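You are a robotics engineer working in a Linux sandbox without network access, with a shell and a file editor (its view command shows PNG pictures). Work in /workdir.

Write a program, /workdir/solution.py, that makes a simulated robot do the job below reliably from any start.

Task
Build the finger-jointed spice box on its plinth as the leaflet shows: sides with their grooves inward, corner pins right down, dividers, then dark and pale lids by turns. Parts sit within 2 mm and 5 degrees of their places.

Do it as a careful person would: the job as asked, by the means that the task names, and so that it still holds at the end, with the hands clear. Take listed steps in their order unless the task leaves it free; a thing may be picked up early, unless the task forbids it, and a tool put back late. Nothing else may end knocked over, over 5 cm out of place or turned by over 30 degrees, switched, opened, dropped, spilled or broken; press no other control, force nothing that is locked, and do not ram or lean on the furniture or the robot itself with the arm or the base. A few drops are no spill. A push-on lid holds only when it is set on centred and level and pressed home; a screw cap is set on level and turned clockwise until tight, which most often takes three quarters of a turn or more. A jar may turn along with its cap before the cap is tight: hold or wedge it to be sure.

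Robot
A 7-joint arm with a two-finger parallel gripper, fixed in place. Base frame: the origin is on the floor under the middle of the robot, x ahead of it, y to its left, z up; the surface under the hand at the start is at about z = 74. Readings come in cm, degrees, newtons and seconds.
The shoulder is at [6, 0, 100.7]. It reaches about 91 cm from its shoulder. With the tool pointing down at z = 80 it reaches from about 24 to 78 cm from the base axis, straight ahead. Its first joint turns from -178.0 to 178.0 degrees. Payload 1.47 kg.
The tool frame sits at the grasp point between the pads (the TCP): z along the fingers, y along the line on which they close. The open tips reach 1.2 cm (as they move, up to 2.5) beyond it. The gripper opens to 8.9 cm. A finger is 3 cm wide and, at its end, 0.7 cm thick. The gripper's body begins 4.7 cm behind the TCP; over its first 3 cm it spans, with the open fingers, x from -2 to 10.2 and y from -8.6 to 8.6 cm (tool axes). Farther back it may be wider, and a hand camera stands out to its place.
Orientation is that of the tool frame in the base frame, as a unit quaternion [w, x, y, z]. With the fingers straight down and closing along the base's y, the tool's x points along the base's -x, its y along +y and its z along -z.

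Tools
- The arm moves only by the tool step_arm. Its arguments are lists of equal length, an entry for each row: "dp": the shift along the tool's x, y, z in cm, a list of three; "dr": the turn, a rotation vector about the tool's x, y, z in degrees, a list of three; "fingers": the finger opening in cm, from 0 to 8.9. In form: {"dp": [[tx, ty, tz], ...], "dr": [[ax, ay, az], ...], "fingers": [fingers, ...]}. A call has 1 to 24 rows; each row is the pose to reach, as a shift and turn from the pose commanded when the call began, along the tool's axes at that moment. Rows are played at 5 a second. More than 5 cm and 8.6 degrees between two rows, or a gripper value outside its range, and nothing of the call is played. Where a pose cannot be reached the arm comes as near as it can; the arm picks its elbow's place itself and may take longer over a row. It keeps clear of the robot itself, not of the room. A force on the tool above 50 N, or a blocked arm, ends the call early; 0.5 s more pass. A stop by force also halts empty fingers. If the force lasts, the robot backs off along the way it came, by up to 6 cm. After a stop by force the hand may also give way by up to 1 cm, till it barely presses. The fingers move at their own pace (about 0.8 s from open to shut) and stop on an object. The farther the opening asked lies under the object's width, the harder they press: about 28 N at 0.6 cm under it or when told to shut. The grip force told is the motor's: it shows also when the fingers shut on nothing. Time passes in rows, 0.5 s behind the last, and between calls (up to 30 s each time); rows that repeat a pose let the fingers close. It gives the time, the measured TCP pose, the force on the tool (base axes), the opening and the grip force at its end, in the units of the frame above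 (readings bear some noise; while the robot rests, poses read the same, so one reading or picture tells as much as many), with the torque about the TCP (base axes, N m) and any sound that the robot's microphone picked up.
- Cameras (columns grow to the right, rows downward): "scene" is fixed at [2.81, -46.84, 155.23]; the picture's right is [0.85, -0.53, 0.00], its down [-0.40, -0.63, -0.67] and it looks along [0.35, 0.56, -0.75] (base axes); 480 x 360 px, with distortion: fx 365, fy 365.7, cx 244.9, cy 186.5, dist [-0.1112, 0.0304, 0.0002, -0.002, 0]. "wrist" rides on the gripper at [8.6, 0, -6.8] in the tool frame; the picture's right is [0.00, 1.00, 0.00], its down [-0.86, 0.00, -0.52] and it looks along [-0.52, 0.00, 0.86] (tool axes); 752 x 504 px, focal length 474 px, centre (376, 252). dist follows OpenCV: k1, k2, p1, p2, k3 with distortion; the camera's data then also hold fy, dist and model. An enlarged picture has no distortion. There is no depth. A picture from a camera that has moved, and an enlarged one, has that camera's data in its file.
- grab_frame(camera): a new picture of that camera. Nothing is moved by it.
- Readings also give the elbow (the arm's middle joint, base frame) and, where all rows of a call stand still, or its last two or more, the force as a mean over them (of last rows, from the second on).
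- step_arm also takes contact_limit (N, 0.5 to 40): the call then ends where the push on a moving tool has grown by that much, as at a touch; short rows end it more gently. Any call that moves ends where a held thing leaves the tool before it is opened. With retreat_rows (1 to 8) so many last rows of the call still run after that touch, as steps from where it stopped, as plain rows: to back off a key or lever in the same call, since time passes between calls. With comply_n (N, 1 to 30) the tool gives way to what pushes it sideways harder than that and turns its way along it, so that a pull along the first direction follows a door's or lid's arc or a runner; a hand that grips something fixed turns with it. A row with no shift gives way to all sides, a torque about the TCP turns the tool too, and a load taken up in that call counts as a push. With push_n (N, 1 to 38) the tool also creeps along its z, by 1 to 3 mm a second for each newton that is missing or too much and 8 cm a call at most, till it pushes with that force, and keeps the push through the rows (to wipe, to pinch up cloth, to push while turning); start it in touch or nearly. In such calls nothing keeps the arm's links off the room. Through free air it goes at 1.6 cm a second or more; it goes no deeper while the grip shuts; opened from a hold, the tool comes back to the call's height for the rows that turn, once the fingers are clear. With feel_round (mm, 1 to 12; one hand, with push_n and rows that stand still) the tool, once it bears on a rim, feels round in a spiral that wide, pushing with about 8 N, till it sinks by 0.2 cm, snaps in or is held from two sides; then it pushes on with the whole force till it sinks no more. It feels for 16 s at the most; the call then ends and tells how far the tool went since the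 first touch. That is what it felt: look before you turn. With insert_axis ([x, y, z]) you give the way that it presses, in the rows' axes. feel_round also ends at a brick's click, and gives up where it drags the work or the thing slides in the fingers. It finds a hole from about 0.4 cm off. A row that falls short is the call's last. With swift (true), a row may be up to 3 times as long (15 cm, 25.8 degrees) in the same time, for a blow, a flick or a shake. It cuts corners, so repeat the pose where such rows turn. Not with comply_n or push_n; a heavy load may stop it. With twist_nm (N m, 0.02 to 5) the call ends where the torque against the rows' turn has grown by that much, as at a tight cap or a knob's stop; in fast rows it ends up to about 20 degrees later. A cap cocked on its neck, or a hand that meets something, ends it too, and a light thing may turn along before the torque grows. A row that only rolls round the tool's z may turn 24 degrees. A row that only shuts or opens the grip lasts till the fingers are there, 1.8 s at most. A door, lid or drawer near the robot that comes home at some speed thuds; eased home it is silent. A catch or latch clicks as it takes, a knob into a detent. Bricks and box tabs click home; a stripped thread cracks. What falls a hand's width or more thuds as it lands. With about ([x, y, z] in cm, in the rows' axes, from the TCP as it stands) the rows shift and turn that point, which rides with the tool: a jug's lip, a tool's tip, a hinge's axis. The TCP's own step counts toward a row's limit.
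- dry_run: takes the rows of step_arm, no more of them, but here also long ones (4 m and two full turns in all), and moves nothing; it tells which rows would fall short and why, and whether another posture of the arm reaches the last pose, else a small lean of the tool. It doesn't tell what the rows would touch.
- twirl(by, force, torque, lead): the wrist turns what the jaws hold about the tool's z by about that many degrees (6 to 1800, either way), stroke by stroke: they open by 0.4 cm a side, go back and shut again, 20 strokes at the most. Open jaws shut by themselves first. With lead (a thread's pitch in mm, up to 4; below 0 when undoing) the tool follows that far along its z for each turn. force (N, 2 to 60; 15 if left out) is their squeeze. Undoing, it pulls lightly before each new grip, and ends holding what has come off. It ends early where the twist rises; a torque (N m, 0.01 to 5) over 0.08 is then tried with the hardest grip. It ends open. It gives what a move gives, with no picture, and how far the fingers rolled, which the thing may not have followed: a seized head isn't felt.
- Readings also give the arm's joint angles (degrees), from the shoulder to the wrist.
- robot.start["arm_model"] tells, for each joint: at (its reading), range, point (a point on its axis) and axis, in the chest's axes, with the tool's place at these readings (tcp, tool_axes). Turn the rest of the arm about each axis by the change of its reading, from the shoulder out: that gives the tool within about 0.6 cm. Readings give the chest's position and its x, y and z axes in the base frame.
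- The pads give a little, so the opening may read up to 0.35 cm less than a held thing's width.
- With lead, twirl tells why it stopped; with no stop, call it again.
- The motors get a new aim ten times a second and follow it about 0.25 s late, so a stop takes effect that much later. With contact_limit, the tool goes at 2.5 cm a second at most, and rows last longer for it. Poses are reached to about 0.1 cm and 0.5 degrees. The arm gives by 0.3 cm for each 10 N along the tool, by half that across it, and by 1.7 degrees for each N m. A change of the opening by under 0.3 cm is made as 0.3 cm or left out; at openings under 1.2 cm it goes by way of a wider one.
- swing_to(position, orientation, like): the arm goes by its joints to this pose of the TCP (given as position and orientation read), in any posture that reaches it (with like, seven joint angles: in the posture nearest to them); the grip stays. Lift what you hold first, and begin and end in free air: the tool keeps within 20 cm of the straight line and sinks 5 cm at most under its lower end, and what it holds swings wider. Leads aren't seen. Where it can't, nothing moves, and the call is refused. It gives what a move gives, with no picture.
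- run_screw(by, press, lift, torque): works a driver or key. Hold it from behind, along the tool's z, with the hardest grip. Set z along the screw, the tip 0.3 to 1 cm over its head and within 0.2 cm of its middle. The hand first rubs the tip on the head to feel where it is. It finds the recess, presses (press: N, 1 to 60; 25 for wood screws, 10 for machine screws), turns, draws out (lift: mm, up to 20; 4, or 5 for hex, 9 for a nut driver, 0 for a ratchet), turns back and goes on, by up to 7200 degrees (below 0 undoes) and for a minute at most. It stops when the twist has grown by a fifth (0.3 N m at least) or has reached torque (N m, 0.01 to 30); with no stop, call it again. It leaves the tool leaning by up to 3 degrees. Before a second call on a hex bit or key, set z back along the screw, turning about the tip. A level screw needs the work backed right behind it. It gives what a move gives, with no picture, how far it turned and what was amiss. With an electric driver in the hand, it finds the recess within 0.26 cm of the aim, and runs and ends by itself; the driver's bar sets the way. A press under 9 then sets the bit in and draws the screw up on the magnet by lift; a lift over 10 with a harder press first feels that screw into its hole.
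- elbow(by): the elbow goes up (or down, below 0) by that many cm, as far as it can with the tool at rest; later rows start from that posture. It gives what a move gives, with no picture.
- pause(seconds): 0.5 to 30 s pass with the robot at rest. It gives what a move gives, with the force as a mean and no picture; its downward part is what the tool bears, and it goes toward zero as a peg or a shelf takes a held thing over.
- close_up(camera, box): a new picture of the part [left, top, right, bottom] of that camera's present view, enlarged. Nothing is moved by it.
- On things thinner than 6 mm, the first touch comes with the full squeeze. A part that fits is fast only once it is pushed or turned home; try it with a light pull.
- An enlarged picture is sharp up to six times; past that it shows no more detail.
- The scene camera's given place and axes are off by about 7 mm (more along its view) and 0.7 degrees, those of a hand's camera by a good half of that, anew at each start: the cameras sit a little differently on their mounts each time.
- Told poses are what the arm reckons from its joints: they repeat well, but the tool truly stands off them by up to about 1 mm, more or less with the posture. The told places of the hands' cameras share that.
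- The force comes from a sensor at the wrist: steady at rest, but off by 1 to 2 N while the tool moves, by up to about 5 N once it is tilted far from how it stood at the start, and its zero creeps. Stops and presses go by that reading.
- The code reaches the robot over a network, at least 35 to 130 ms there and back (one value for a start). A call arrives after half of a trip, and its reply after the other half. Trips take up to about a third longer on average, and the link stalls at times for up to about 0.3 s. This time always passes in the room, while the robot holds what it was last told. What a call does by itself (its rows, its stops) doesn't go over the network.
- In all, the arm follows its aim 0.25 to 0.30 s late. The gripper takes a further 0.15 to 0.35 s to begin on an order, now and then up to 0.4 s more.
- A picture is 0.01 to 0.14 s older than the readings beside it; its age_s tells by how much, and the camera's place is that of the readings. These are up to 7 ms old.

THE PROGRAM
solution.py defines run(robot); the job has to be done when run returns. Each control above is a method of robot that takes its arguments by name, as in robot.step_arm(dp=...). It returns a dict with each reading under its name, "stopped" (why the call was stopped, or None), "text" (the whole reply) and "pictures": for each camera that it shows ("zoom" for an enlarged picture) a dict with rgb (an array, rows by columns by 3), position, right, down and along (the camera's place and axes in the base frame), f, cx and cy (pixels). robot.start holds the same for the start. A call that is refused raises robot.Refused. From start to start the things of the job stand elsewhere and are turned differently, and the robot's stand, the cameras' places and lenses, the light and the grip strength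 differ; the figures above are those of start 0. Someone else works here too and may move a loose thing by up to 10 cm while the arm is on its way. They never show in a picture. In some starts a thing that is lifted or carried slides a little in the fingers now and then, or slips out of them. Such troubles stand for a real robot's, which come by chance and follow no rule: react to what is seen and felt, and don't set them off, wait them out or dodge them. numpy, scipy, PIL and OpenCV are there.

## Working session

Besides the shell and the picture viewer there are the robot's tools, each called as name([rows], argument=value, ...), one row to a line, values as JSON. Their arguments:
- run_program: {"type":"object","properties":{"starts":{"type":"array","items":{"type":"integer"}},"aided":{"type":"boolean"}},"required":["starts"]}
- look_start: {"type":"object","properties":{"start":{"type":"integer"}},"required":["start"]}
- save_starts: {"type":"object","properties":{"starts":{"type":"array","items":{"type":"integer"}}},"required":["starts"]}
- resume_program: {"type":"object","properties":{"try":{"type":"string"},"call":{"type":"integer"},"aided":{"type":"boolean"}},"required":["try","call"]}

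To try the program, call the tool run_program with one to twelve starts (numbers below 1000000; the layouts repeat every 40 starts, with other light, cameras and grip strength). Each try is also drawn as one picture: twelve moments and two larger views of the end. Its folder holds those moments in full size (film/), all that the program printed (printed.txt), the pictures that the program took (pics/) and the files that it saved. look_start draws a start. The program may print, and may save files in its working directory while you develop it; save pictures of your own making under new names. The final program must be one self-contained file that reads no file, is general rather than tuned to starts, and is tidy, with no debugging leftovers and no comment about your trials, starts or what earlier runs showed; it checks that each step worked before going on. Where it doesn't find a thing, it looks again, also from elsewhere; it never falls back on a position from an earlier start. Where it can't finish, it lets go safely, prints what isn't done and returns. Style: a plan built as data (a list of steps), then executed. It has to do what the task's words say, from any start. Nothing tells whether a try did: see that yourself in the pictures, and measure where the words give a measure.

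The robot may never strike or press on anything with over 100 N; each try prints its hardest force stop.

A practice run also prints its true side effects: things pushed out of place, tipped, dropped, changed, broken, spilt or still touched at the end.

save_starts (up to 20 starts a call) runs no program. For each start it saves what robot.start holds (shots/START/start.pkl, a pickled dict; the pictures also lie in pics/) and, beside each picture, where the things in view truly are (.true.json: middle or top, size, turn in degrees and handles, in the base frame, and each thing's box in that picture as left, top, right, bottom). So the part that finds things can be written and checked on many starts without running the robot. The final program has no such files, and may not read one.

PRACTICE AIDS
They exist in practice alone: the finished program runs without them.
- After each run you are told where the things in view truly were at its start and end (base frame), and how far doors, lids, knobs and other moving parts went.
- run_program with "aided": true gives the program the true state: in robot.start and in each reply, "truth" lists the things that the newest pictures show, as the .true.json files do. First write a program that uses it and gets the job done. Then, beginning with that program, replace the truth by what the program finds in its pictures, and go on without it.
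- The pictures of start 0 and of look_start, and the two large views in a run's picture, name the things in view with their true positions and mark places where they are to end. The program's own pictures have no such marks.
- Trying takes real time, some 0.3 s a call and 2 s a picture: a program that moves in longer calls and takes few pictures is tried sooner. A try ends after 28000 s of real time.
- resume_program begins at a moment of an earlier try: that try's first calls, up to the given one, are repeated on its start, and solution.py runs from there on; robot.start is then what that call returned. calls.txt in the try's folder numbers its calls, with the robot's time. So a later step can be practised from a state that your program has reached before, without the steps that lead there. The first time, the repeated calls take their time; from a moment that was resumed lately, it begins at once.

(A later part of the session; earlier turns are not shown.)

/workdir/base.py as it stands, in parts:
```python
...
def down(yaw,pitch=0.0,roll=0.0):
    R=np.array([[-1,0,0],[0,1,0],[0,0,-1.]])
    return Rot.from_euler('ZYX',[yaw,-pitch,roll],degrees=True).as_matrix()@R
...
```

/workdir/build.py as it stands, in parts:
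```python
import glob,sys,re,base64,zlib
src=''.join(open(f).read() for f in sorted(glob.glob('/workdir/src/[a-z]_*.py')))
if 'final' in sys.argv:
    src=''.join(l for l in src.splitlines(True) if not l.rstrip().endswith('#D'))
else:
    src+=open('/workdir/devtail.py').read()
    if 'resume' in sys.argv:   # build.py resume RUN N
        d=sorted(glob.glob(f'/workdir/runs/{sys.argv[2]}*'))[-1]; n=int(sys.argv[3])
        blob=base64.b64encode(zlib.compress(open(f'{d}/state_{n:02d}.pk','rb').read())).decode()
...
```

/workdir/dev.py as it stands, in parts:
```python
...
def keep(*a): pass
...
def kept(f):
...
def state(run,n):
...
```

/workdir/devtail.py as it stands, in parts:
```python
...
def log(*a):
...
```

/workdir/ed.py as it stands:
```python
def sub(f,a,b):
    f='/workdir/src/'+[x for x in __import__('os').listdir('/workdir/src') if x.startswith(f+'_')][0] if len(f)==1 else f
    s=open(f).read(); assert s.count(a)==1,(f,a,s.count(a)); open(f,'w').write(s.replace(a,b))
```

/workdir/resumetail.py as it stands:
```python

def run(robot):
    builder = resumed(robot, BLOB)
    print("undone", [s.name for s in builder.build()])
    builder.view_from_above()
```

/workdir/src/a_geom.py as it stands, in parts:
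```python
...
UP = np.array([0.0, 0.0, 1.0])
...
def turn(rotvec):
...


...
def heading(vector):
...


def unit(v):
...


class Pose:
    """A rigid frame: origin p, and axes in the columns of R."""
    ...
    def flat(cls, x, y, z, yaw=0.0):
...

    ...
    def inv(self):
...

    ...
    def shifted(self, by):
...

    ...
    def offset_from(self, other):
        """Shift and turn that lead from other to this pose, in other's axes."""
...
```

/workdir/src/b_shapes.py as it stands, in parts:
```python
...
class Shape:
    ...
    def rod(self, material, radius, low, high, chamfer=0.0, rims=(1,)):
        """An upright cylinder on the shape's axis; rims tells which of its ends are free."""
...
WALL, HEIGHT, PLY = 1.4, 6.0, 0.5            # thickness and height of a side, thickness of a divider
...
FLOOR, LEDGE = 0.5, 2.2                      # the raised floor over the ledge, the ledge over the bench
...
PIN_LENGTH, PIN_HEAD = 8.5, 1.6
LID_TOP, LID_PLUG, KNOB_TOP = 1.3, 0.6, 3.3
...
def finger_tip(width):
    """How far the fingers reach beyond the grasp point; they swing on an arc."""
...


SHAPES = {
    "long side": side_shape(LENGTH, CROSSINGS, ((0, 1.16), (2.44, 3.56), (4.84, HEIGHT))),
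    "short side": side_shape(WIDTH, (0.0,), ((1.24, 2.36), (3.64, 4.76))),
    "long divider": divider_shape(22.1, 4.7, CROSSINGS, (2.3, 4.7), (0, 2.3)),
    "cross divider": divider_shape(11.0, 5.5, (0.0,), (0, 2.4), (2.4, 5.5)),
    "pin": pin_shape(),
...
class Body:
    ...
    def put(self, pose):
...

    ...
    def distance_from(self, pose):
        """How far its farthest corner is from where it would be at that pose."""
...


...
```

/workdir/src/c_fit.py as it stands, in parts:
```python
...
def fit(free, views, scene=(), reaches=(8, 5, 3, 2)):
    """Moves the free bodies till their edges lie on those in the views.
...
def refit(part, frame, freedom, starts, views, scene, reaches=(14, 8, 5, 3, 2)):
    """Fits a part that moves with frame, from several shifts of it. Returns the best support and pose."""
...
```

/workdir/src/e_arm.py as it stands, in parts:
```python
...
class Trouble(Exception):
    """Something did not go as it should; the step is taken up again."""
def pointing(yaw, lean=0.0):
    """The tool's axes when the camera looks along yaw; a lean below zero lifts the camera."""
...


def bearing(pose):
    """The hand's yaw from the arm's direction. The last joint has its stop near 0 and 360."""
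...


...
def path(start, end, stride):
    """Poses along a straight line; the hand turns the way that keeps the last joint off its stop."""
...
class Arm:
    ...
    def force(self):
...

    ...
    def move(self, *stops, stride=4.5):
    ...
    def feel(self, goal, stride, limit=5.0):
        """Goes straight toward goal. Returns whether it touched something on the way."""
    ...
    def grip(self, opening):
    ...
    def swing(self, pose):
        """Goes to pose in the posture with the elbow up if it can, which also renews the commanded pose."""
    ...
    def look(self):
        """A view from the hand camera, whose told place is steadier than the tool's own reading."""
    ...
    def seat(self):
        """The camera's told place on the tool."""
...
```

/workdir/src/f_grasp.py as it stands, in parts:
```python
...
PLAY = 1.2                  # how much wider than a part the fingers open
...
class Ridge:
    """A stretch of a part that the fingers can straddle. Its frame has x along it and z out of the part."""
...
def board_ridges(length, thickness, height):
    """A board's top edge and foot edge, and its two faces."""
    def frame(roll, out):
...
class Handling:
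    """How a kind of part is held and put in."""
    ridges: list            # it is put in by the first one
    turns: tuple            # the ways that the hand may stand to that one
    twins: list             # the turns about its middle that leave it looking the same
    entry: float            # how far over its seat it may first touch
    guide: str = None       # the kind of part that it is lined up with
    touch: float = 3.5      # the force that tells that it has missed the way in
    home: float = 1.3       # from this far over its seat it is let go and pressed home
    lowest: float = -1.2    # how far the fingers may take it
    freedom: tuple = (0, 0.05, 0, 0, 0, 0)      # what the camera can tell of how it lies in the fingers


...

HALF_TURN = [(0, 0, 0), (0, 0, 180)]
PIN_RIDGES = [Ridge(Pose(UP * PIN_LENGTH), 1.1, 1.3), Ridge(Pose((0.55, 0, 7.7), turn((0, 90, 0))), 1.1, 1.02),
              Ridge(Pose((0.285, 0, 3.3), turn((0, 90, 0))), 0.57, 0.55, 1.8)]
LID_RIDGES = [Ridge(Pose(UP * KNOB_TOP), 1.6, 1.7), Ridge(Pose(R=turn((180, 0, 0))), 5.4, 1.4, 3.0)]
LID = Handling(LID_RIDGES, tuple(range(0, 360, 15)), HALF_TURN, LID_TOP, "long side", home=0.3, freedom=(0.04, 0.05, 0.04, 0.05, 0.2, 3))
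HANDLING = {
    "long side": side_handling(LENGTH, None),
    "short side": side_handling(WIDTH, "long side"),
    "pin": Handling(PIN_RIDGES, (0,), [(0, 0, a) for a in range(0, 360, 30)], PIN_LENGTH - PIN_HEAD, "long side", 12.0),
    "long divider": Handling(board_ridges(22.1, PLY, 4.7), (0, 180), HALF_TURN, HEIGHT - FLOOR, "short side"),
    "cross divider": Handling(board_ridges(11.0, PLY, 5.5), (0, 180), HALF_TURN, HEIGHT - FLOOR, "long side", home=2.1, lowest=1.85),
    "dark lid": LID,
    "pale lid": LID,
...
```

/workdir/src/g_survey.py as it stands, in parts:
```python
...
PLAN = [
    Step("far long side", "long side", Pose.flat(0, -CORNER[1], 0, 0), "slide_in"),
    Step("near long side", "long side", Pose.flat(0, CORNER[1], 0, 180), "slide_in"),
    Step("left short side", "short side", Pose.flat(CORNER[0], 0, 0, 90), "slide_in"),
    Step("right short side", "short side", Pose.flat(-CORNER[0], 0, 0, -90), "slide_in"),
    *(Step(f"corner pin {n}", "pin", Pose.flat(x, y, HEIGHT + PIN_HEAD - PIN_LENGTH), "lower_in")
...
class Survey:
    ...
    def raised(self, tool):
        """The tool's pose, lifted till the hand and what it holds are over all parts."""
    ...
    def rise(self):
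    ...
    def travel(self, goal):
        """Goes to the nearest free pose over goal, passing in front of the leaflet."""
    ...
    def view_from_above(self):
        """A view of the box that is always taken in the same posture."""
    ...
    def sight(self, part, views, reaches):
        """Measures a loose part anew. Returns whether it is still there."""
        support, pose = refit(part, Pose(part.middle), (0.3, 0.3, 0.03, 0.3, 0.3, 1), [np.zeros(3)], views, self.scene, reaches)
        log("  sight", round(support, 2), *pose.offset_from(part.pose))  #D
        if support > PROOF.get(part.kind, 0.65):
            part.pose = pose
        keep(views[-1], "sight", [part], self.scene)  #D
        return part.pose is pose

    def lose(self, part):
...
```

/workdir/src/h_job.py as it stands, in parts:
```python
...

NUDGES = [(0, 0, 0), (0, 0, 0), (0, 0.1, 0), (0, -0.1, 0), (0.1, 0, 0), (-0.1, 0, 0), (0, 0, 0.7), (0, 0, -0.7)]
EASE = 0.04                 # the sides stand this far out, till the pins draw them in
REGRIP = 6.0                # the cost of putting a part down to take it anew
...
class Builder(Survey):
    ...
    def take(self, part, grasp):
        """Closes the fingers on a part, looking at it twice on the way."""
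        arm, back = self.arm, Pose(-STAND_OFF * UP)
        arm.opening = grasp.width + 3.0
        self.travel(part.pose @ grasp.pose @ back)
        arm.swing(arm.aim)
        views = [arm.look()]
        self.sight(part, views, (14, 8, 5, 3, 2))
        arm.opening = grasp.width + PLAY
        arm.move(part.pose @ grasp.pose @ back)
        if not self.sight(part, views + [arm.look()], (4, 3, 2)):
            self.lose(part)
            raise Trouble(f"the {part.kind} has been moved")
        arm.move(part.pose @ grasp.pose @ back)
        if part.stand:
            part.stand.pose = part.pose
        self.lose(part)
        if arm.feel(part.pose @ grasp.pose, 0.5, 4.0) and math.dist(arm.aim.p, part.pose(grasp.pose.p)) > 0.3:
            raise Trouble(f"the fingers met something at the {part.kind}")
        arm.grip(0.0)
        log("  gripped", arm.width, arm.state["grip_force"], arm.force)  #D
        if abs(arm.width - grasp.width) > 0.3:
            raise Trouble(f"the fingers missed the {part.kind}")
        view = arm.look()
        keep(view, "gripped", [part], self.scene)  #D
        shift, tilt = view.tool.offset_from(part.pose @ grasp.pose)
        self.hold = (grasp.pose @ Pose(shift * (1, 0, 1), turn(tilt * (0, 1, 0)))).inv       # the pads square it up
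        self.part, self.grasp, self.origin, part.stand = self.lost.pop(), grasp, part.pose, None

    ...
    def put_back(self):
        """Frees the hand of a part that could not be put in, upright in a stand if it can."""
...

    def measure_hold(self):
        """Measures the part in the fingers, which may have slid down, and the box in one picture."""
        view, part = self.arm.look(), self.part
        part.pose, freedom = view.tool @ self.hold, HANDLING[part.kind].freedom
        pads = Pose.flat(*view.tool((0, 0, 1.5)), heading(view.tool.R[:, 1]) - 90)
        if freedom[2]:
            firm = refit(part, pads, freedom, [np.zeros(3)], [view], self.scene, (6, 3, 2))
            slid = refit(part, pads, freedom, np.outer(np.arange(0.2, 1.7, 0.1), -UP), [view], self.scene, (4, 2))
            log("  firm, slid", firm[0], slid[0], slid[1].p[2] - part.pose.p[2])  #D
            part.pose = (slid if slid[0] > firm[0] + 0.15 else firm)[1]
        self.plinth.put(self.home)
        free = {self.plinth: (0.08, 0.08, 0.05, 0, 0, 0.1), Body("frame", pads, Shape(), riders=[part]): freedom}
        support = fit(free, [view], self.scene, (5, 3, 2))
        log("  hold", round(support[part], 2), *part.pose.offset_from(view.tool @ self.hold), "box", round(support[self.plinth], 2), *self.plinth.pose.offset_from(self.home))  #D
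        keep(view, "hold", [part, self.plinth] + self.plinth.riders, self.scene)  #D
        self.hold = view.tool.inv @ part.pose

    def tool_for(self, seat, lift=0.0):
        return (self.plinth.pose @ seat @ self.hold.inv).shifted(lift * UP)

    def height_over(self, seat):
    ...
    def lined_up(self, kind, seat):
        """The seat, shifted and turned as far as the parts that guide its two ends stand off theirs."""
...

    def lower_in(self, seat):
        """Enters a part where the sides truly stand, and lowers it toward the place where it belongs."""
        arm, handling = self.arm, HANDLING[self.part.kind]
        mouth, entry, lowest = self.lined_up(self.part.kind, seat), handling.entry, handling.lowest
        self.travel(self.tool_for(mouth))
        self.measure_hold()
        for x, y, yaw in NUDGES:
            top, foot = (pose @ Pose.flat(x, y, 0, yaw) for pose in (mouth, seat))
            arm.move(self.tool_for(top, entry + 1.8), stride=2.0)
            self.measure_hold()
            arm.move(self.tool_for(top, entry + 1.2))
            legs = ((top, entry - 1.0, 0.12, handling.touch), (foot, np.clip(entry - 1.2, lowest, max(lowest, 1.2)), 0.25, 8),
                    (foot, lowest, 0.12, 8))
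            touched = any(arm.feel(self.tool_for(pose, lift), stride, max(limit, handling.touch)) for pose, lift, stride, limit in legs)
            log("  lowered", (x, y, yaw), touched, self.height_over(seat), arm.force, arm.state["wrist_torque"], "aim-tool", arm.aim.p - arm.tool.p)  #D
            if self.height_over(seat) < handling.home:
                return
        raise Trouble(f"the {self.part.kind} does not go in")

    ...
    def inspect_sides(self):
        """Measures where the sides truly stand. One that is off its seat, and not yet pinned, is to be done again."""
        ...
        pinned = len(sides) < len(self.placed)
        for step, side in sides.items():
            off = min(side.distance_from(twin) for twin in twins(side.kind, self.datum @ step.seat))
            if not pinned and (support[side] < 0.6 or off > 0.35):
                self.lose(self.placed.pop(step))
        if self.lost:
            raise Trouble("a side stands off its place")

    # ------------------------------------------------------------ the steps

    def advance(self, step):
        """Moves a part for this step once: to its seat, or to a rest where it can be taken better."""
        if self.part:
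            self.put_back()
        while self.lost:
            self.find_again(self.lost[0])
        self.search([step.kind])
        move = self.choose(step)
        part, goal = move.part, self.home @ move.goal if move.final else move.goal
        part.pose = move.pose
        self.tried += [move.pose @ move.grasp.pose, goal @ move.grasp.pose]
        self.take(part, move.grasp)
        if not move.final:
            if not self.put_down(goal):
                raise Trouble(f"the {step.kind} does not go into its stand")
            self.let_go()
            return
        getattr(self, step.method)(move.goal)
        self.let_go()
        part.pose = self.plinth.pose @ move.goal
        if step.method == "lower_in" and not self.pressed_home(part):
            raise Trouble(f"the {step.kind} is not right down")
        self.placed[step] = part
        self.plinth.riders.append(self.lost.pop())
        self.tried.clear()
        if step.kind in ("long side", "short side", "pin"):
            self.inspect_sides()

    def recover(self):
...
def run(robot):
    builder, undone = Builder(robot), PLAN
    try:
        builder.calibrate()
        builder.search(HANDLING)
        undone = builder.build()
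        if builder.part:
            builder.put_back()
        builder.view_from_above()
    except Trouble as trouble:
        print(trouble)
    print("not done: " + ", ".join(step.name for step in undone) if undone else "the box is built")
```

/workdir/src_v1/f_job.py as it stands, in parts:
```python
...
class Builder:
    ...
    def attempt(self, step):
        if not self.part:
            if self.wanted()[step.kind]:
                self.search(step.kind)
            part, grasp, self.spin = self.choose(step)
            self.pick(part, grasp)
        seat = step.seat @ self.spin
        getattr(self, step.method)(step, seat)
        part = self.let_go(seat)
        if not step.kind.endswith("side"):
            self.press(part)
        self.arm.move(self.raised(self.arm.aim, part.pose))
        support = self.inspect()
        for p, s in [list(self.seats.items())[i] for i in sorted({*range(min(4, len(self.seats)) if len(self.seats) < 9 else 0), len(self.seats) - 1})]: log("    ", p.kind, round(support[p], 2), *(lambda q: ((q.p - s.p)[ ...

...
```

View /workdir/pics/a.png

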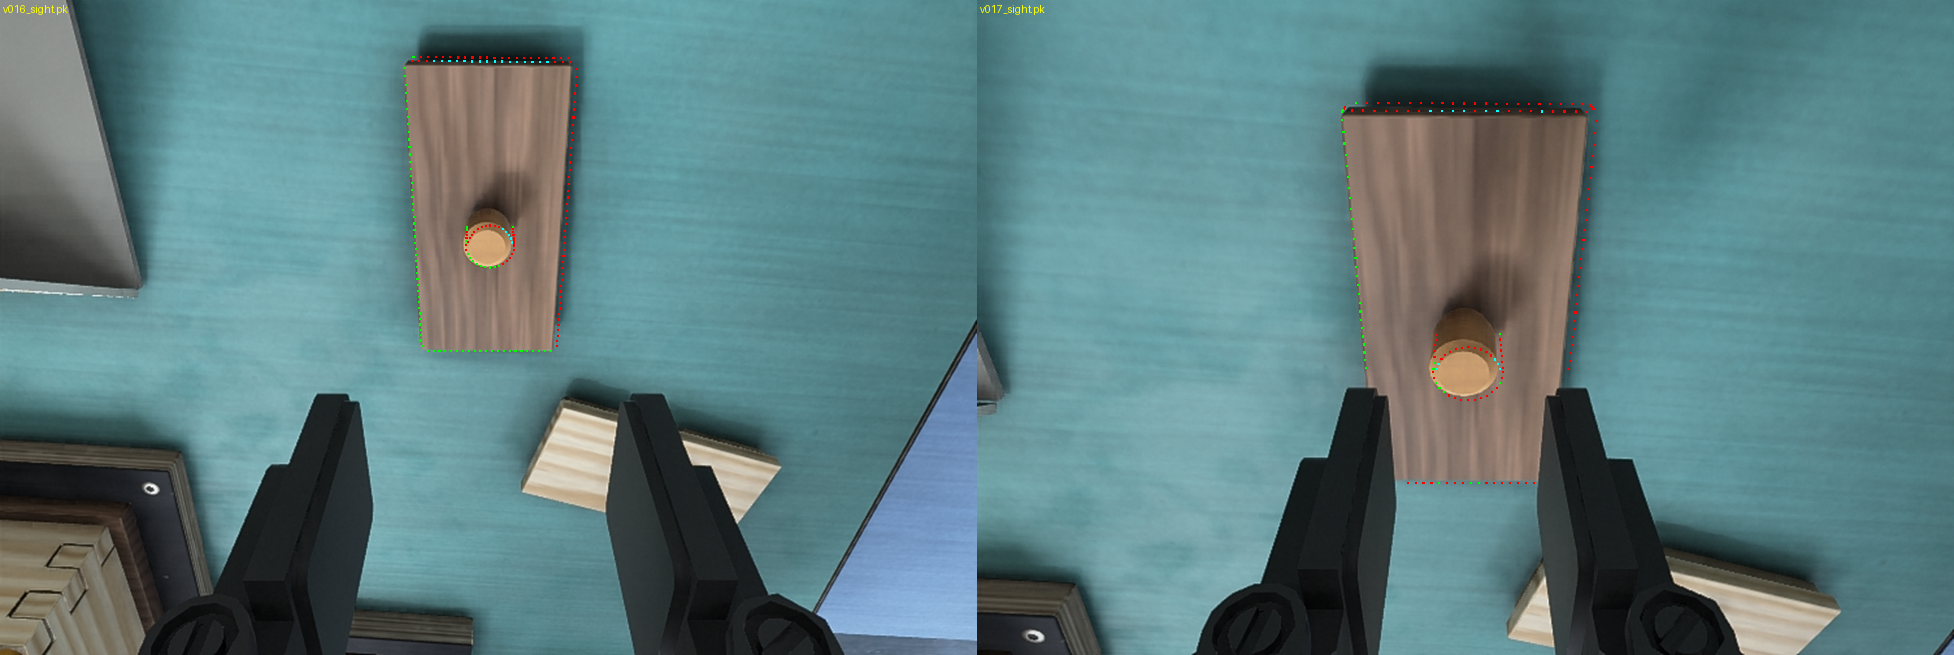

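```bash
cd /workdir && export OMP_NUM_THREADS=1; python3 - <<'EOF'
from ed import sub
sub('b','LID_TOP, LID_PLUG, KNOB_TOP = 1.3, 0.6, 3.3','LID_TOP, LID_PLUG, KNOB_TOP = 1.3, 0.6, 3.25')
sub('b','FLOOR, LEDGE = 0.5, 2.2 ','FLOOR, LEDGE = 0.5, 2.3 ')
sub('b','rod("beech", 0.8, LID_TOP, KNOB_TOP, 0.15)','rod("beech", 0.79, LID_TOP, KNOB_TOP, 0.16)')
EOF
cat > t24.py <<'EOF'
from dev import *
from collections import defaultdict
from multiprocessing import Pool
def one(f):
    n=int(os.path.basename(f)[1:4]); d=os.path.dirname(f)
    try: (v1,B,S),(v2,B2,_)=[kept(f'{d}/v{k:03d}_sight.pk') for k in (n-2,n-1)]
    except FileNotFoundError: return None
    out=[]
    for fz in (0.03,0.1):
      for dz in (-0.2,0.2):
        p=Body(B[0].kind,B2[0].pose.shifted((0.1,-0.1,dz))); sc=[x for x in S if x is not B[0]]
        s1,p.pose=refit(p,Pose(p.middle),(.3,.3,fz,.3,.3,1),[np.zeros(3)],[v1],sc,(14,8,5,3,2))
        s2,p.pose=refit(p,Pose(p.middle),(.3,.3,fz,.3,.3,1),[np.zeros(3)],[v1,v2],sc,(4,3,2))
        out.append([s1,s2,*p.pose.offset_from(B2[0].pose)[0],p.pose.p[2]])
    return B[0].kind,out
R=defaultdict(list)
with Pool(2) as P:
    for r in P.map(one,sorted(glob.glob('runs/019*/v*_gripped.pk'))+['runs/022_start47/v018_x']):
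        if r: R[r[0]].append(r[1])
for k in R:
    a=np.array(R[k]); print(k)
    for j in range(4): print('   ',a[:,j,:2].min(0).round(2),'mean',a[:,j].mean(0).round(2),'sd',a[:,j,2:].std(0).round(2))
EOF
python3 t24.py
```

```text
long side
    [0.88 0.9 ] mean [ 0.94  0.93 -0.12  0.02 -0.15 74.18] sd [0.05 0.03 0.02 0.12]
    [0.84 0.87] mean [ 0.96  0.95  0.1   0.    0.13 74.46] sd [0.01 0.01 0.02 0.11]
    [0.99 0.96] mean [ 0.99  0.98 -0.    0.02 -0.   74.33] sd [0.01 0.02 0.02 0.12]
    [0.98 0.97] mean [ 0.99  0.98  0.03  0.01  0.03 74.36] sd [0.01 0.01 0.02 0.12]
short side
    [0.84 0.85] mean [ 0.85  0.91 -0.02  0.01 -0.14 74.22] sd [0.06 0.   0.02 0.1 ]
    [0.83 0.85] mean [ 0.86  0.88  0.01  0.01  0.14 74.5 ] sd [0.03 0.01 0.02 0.11]
    [0.94 0.96] mean [ 0.97  0.97 -0.    0.   -0.01 74.35] sd [0.01 0.01 0.01 0.11]
    [0.94 0.96] mean [ 0.97  0.97 -0.    0.    0.   74.36] sd [0.01 0.01 0.01 0.1 ]
pin
    [0.94 0.94] mean [ 0.97  0.97  0.14  0.   -0.21 74.36] sd [0.01 0.01 0.   0.08]
    [0.71 0.71] mean [ 0.84  0.82 -0.09  0.01  0.19 74.76] sd [0.02 0.01 0.   0.08]
    [0.94 0.93] mean [ 0.97  0.97  0.17  0.   -0.26 74.31] sd [0.03 0.01 0.03 0.08]
    [0.76 0.77] mean [ 0.89  0.93  0.03  0.   -0.02 74.55] sd [0.03 0.   0.04 0.08]
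long divider
    [0.95 0.86] mean [ 0.97  0.92  0.11 -0.   -0.18 74.17] sd [0.04 0.01 0.01 0.12]
    [0.96 0.92] mean [ 0.96  0.93 -0.09 -0.01  0.18 74.52] sd [0.05 0.01 0.01 0.11]
    [0.98 0.9 ] mean [ 0.99  0.94  0.02 -0.01 -0.03 74.31] sd [0.02 0.01 0.03 0.13]
    [0.95 0.92] mean [ 0.98  0.95 -0.05 -0.01  0.07 74.41] sd [0.03 0.01 0.05 0.11]
cross divider
    [0.69 0.78] mean [ 0.92  0.9   0.18 -0.01 -0.19 74.19] sd [0.03 0.01 0.01 0.09]
    [0.78 0.66] mean [ 0.93  0.88 -0.18 -0.01  0.2  74.58] sd [0.04 0.01 0.   0.08]
    [0.9 0.9] mean [ 0.96  0.96  0.06 -0.01 -0.07 74.31] sd [0.05 0.01 0.04 0.09]
    [0.8  0.74] mean [ 0.93  0.89 -0.17 -0.01  0.17 74.55] sd [0.06 0.01 0.05 0.11]
dark lid
    [0.73 0.71] mean [ 0.85  0.83  0.02 -0.03 -0.12 73.75] sd [0.09 0.03 0.08 0.11]
    [0.44 0.47] mean [ 0.75  0.8   0.01 -0.01  0.08 73.94] sd [0.03 0.07 0.04 0.14]
    [0.73 0.78] mean [ 0.86  0.87  0.03 -0.01 -0.05 73.81] sd [0.09 0.03 0.14 0.13]
    [0.74 0.78] mean [ 0.84  0.86  0.03 -0.01 -0.04 73.82] sd [0.09 0.03 0.14 0.13]
pale lid
    [0.84 0.8 ] mean [ 0.89  0.89 -0.02 -0.01 -0.09 73.81] sd [0.03 0.02 0.03 0.13]
    [0.84 0.89] mean [ 0.9   0.92  0.02  0.01  0.07 73.97] sd [0.03 0.02 0.02 0.1 ]
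    [0.87 0.85] mean [ 0.92  0.92 -0.01 -0.   -0.   73.9 ] sd [0.02 0.01 0.02 0.12]
    [0.87 0.86] mean [ 0.91  0.91 -0.    0.    0.01 73.91] sd [0.02 0.01 0.02 0.12]
```

```bash
cd /workdir && export OMP_NUM_THREADS=1; cat > e2.py <<'EOF'
from ed import sub
sub('g','(0.3, 0.3, 0.03, 0.3, 0.3, 1), [np.zeros(3)], views, self.scene, reaches)','(0.3, 0.3, 0.1, 0.3, 0.3, 1), [np.zeros(3)], views, self.scene, reaches)')
sub('h','''        self.travel(part.pose @ grasp.pose @ back)
        arm.swing(arm.aim)
''','''        self.travel(part.pose @ grasp.pose @ back @ Pose((-4, 0, 0)))
        arm.swing(arm.aim)
''')
sub('h','''        arm.opening = grasp.width + PLAY
        arm.move(part.pose @ grasp.pose @ back)
        if not''','''        arm.opening = grasp.width + PLAY
        arm.move(self.raised(part.pose @ grasp.pose @ back), part.pose @ grasp.pose @ back)
        if not''')
# handling
sub('f','''    touch: float = 3.5      # the force that tells that it has missed the way in
''','''    touch: float = 3.5      # the force that tells that it has missed the way in
    probes: int = 1         # in how many steps it enters; that force is read at rest after each
''')
sub('f','''    freedom: tuple = (0, 0.05, 0, 0, 0, 0)      # what the camera can tell of how it lies in the fingers
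''','''    freedom: tuple = ()     # what the camera can tell of how it lies in the fingers
''')
sub('f','''    "pin": Handling(PIN_RIDGES, (0,), [(0, 0, a) for a in range(0, 360, 30)], PIN_LENGTH - PIN_HEAD, "long side", 12.0),
    "long divider": Handling(board_ridges(22.1, PLY, 4.7), (0, 180), HALF_TURN, HEIGHT - FLOOR, "short side"),
    "cross divider": Handling(board_ridges(11.0, PLY, 5.5), (0, 180), HALF_TURN, HEIGHT - FLOOR, "long side", home=2.1, lowest=1.85),
''','''    "pin": Handling(PIN_RIDGES, (0,), [(0, 0, a) for a in range(0, 360, 30)], PIN_LENGTH - PIN_HEAD, "long side", 12.0, lowest=0.15),
    "long divider": divider_handling(22.1, 4.7, "short side"),
    "cross divider": divider_handling(11.0, 5.5, "long side", home=2.9, lowest=1.85),
''')
sub('f','''HALF_TURN = [(0, 0, 0), (0, 0, 180)]
''','''def divider_handling(length, height, guide, **depths):
    return Handling(board_ridges(length, PLY, height), (0, 180), HALF_TURN, HEIGHT - FLOOR, guide, 1.2, 7, **depths)


HALF_TURN = [(0, 0, 0), (0, 0, 180)]
''')
s=open('src/h_job.py').read()
a=s.index('    def measure_hold(self):'); b=s.index('    def tool_for(')
s=s[:a]+'''    def measure_hold(self):
        """Measures the part in the fingers, which may have slid down, and the box in one picture."""
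        view, part = self.arm.look(), self.part
        part.pose, freedom = view.tool @ self.hold, HANDLING[part.kind].freedom
        if freedom:
            pads = Pose.flat(*view.tool((0, 0, 1.5)), heading(view.tool.R[:, 1]) - 90)
            firm = refit(part, pads, freedom, [np.zeros(3)], [view], self.scene, (6, 3, 2))
            slid = refit(part, pads, freedom, np.outer(np.arange(0.2, 1.7, 0.1), -UP), [view], self.scene, (4, 2))
            part.pose = (slid if slid[0] > firm[0] + 0.15 else firm)[1]
            part.pose = refit(part, pads, freedom, [np.zeros(3)], [view], self.scene, (5, 3, 2))[1]
            log("  hold", round(firm[0], 2), round(slid[0], 2), *part.pose.offset_from(view.tool @ self.hold))  #D
            self.hold = view.tool.inv @ part.pose
        self.plinth.put(self.home)
        fit({self.plinth: (0.08, 0.08, 0, 0, 0, 0.1)}, [view], self.scene + [part], (5, 3, 2))
        shift, tilt = self.plinth.pose.offset_from(self.home)
        log("  box", shift[:2], tilt[2])  #D
        keep(view, "hold", [part, self.plinth] + self.plinth.riders, self.scene)  #D
        self.plinth.put(self.home @ Pose(shift / 2, turn(tilt / 2)))      # the arm and the camera err about alike

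'''+s[b:]
a=s.index('    def lower_in(self, seat):'); b=s.index('    # ------------------------------------------------------------ the steps')
s=s[:a]+'''    def enters(self, mouth, handling):
        """Lowers the part a little way in. Returns whether it went in freely."""
        arm, lifts = self.arm, handling.entry + np.linspace(1.2, -1.0, handling.probes + 1)
        arm.move(self.tool_for(mouth, lifts[0]))
        free = arm.force[2]
        return not any(arm.feel(self.tool_for(mouth, lift), 0.12, max(handling.touch, 3.5)) or arm.force[2] - free > handling.touch
                       for lift in lifts[1:])

    def lower_in(self, seat):
        """Enters a part where the sides truly stand, and lowers it toward the place where it belongs."""
        arm, handling = self.arm, HANDLING[self.part.kind]
        mouth, near = self.lined_up(self.part.kind, seat), max(min(handling.entry - 1.0, 1.2), handling.lowest)
        self.travel(self.tool_for(mouth))
        for x, y, yaw in NUDGES:
            top, foot = (pose @ Pose.flat(x, y, 0, yaw) for pose in (mouth, seat))
            arm.move(self.tool_for(top, handling.entry + 1.8), stride=2.0)
            self.measure_hold()
            if self.enters(top, handling) and not arm.feel(self.tool_for(foot, near), 0.25, max(handling.touch, 8.0)):
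                arm.feel(self.tool_for(foot, handling.lowest), 0.1, max(handling.touch, 3.0))
            log("  lowered", (x, y, yaw), self.height_over(seat), arm.force, arm.state["wrist_torque"], "aim-tool", arm.aim.p - arm.tool.p)  #D
            if self.height_over(seat) < handling.home:
                return
        raise Trouble(f"the {self.part.kind} does not go in")

    def pressed_home(self, part):
        """Presses on a part with the shut fingers, hard only if need be. Returns whether it is then right down."""
        arm, axes = self.arm, pointing(heading(self.arm.aim.R[:, 1]) - 90)
        tool = Pose(part.pose(part.shape.size * UP) + finger_tip(0) * UP, axes)
        over = tool.shifted(UP * (max(HANDLING[part.kind].lowest, 0) + 1.3))
        arm.move(arm.aim.shifted(UP * max(over.p[2] - arm.aim.p[2], 0)), over)
        arm.grip(0.0)
        for limit in (2.5, 6.0, 14.0):
            touched = arm.feel(tool.shifted(-0.8 * UP), 0.1, limit)
            log("  pressed", limit, touched, arm.aim.p[2] - tool.p[2], arm.tool.p[2] - tool.p[2], arm.force)  #D
            if not touched or arm.aim.p[2] - tool.p[2] < 0.12:
                break
        return touched and -0.4 < arm.aim.p[2] - tool.p[2] < 0.2

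    def inspect(self):
        """Measures where the sides and lids truly stand. A side that is off its seat and not yet pinned is done again."""
        view, shown = self.view_from_above(), {step: part for step, part in self.placed.items() if step.kind in REACH_OVER}
        self.plinth.put(self.datum)
        for step, part in reversed(shown.items()):
            starts = np.outer((0, -0.2, 0.2) if step.kind.endswith("lid") else (0,), part.pose.R[:, 0])
            part.pose = refit(part, part.pose, (0.5, 0.5, 0, 0, 0, 2), starts, [view], self.scene, (8, 5, 3, 2) if len(starts) == 1 else (3, 2))[1]
        support = fit({part: (0.1, 0.1, 0, 0, 0, 0.3) for part in shown.values()}, [view], self.scene, (3, 2))
        log("  inspect", *[f"{(self.datum.inv(p.pose.p) - s.seat.p)[:2]}{support[p]:.1f}" for s, p in shown.items()])  #D
        keep(view, "inspect", [self.plinth] + self.plinth.riders, self.scene)  #D
        if all(step.kind.endswith("side") for step in self.placed):
            for step, side in shown.items():
                if support[side] < 0.6 or side.distance_from(self.datum @ step.seat) > 0.35:
                    self.lose(self.placed.pop(step))
        if self.lost:
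            raise Trouble("a side stands off its place")

    def stray_way(self, step):
        """How far and which way a lid stands off its seat, or a side outward of it, in the plinth's frame."""
        off = (self.datum.inv(self.placed[step].pose.p) - step.seat.p) * (1, 1, 0)
        inward = step.seat.R[:, 1]
        return off if step.kind.endswith("lid") else inward * min(off @ inward, 0)

    def push_back(self, step):
        """Pushes a side by its back, or a lid by its knob, with the edge of the shut fingers till it is on its seat."""
        arm, out = self.arm, self.home.R @ unit(self.stray_way(step))
        place = (self.home @ step.seat)(SHAPES[step.kind].size * UP) + (finger_tip(0) - 1.2) * UP + (REACH_OVER[step.kind] + 1.5) * out
        tool = min((Pose(place, pointing(heading(way))) for way in (out, -out)), key=lambda pose: abs(bearing(pose) - 180))
        beside = tool.shifted(0.6 * out)
        arm.opening = 0.0
        self.travel(beside)
        if not arm.feel(beside, 0.5, 4.0):
            arm.feel(tool, 0.08, 6.0)
            log("  pushed", step.name, arm.tool.p - tool.p, arm.force)  #D
            arm.move(beside)

    def square_up(self):
        """Brings the sides, and then the lids, back to their seats where the work has shifted them."""
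        for _ in range(6):
            off = [step for step in self.placed if step.kind in REACH_OVER and np.linalg.norm(self.stray_way(step)) > SLACK]
            off = [step for step in off if step not in self.pushed[:-1] or step is self.pushed[-1] and self.pushed.count(step) < 2]
            if not off:
                return
            self.pushed.append(off[0])
            self.push_back(off[0])
            self.inspect()

'''+s[b:]
s=s.replace('''        if step.kind in ("long side", "short side", "pin"):
            self.inspect_sides()
''','''        self.inspect()
''')
s=s.replace('''        for _ in range(6):
            off = [step for step in self.placed if step.kind in REACH_OVER and np.linalg.norm(self.stray_way(step)) > SLACK]
            off = [step for step in off if step not in self.pushed[:-1] or step is self.pushed[-1] and self.pushed.count(step) < 2]
            if not off:
                return
            self.pushed.append(off[0])
            self.push_back(off[0])
            self.inspect()
''','''        for step in [step for step in PLAN if step.kind in REACH_OVER] * 2:
            if np.linalg.norm(self.stray_way(step)) > SLACK:
                self.push_back(step)
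                self.inspect()
''')
s=s.replace('''NUDGES = [(0, 0, 0), (0, 0, 0), (0, 0.1, 0), (0, -0.1, 0), (0.1, 0, 0), (-0.1, 0, 0), (0, 0, 0.7), (0, 0, -0.7)]
''','''NUDGES = [(0, 0, 0), (0, 0.09, 0), (0, -0.09, 0), (0.15, 0, 0), (-0.15, 0, 0), (0, 0, 0.6), (0, 0, -0.6), (0, 0, 0)]
REACH_OVER = {"long side": WALL / 2, "short side": WALL / 2, "dark lid": KNOB, "pale lid": KNOB}       # from the middle to where it is pushed
SLACK = 0.13                # how far a side or lid may stand off its seat in the end
''')
s=s.replace('''        if builder.part:
            builder.put_back()
        builder.view_from_above()
''','''        if builder.part:
            builder.put_back()
        if not undone:
            builder.square_up()
        builder.rise()
''')
open('src/h_job.py','w').write(s)
sub('b','LID_TOP, LID_PLUG, KNOB_TOP = 1.3, 0.6, 3.25','LID_TOP, LID_PLUG, KNOB, KNOB_TOP = 1.3, 0.6, 0.79, 3.25')
sub('b','rod("beech", 0.79, LID_TOP','rod("beech", KNOB, LID_TOP')
sub('f','LID_RIDGES = [Ridge(Pose(UP * KNOB_TOP), 1.6, 1.7)','LID_RIDGES = [Ridge(Pose(UP * KNOB_TOP), 2 * KNOB, 1.65)')
EOF
python3 e2.py; python3 build.py; grep -n "twins(side.kind" src/*.py; sed -n '/def advance/,/def recover/p' src/h_job.py
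```

```text
1659 lines
    def advance(self, step):
        """Moves a part for this step once: to its seat, or to a rest where it can be taken better."""
        if self.part:
            self.put_back()
        while self.lost:
            self.find_again(self.lost[0])
        self.search([step.kind])
        move = self.choose(step)
        part, goal = move.part, self.home @ move.goal if move.final else move.goal
        part.pose = move.pose
        self.tried += [move.pose @ move.grasp.pose, goal @ move.grasp.pose]
        self.take(part, move.grasp)
        if not move.final:
            if not self.put_down(goal):
                raise Trouble(f"the {step.kind} does not go into its stand")
            self.let_go()
            return
        getattr(self, step.method)(move.goal)
        self.let_go()
        part.pose = self.plinth.pose @ move.goal
        if step.method == "lower_in" and not self.pressed_home(part):
            raise Trouble(f"the {step.kind} is not right down")
        self.placed[step] = part
        self.plinth.riders.append(self.lost.pop())
        self.tried.clear()
        self.inspect()

    def recover(self):
```

```bash
cd /workdir && export OMP_NUM_THREADS=1; python3 - <<'EOF'
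from ed import sub
sub('f','home=2.9, lowest=1.85','home=2.1, lowest=1.85')
sub('h','        part.pose = self.plinth.pose @ move.goal\n','        part.pose = self.plinth.pose @ step.seat\n')
EOF
python3 build.py
```

```text
1659 lines
```

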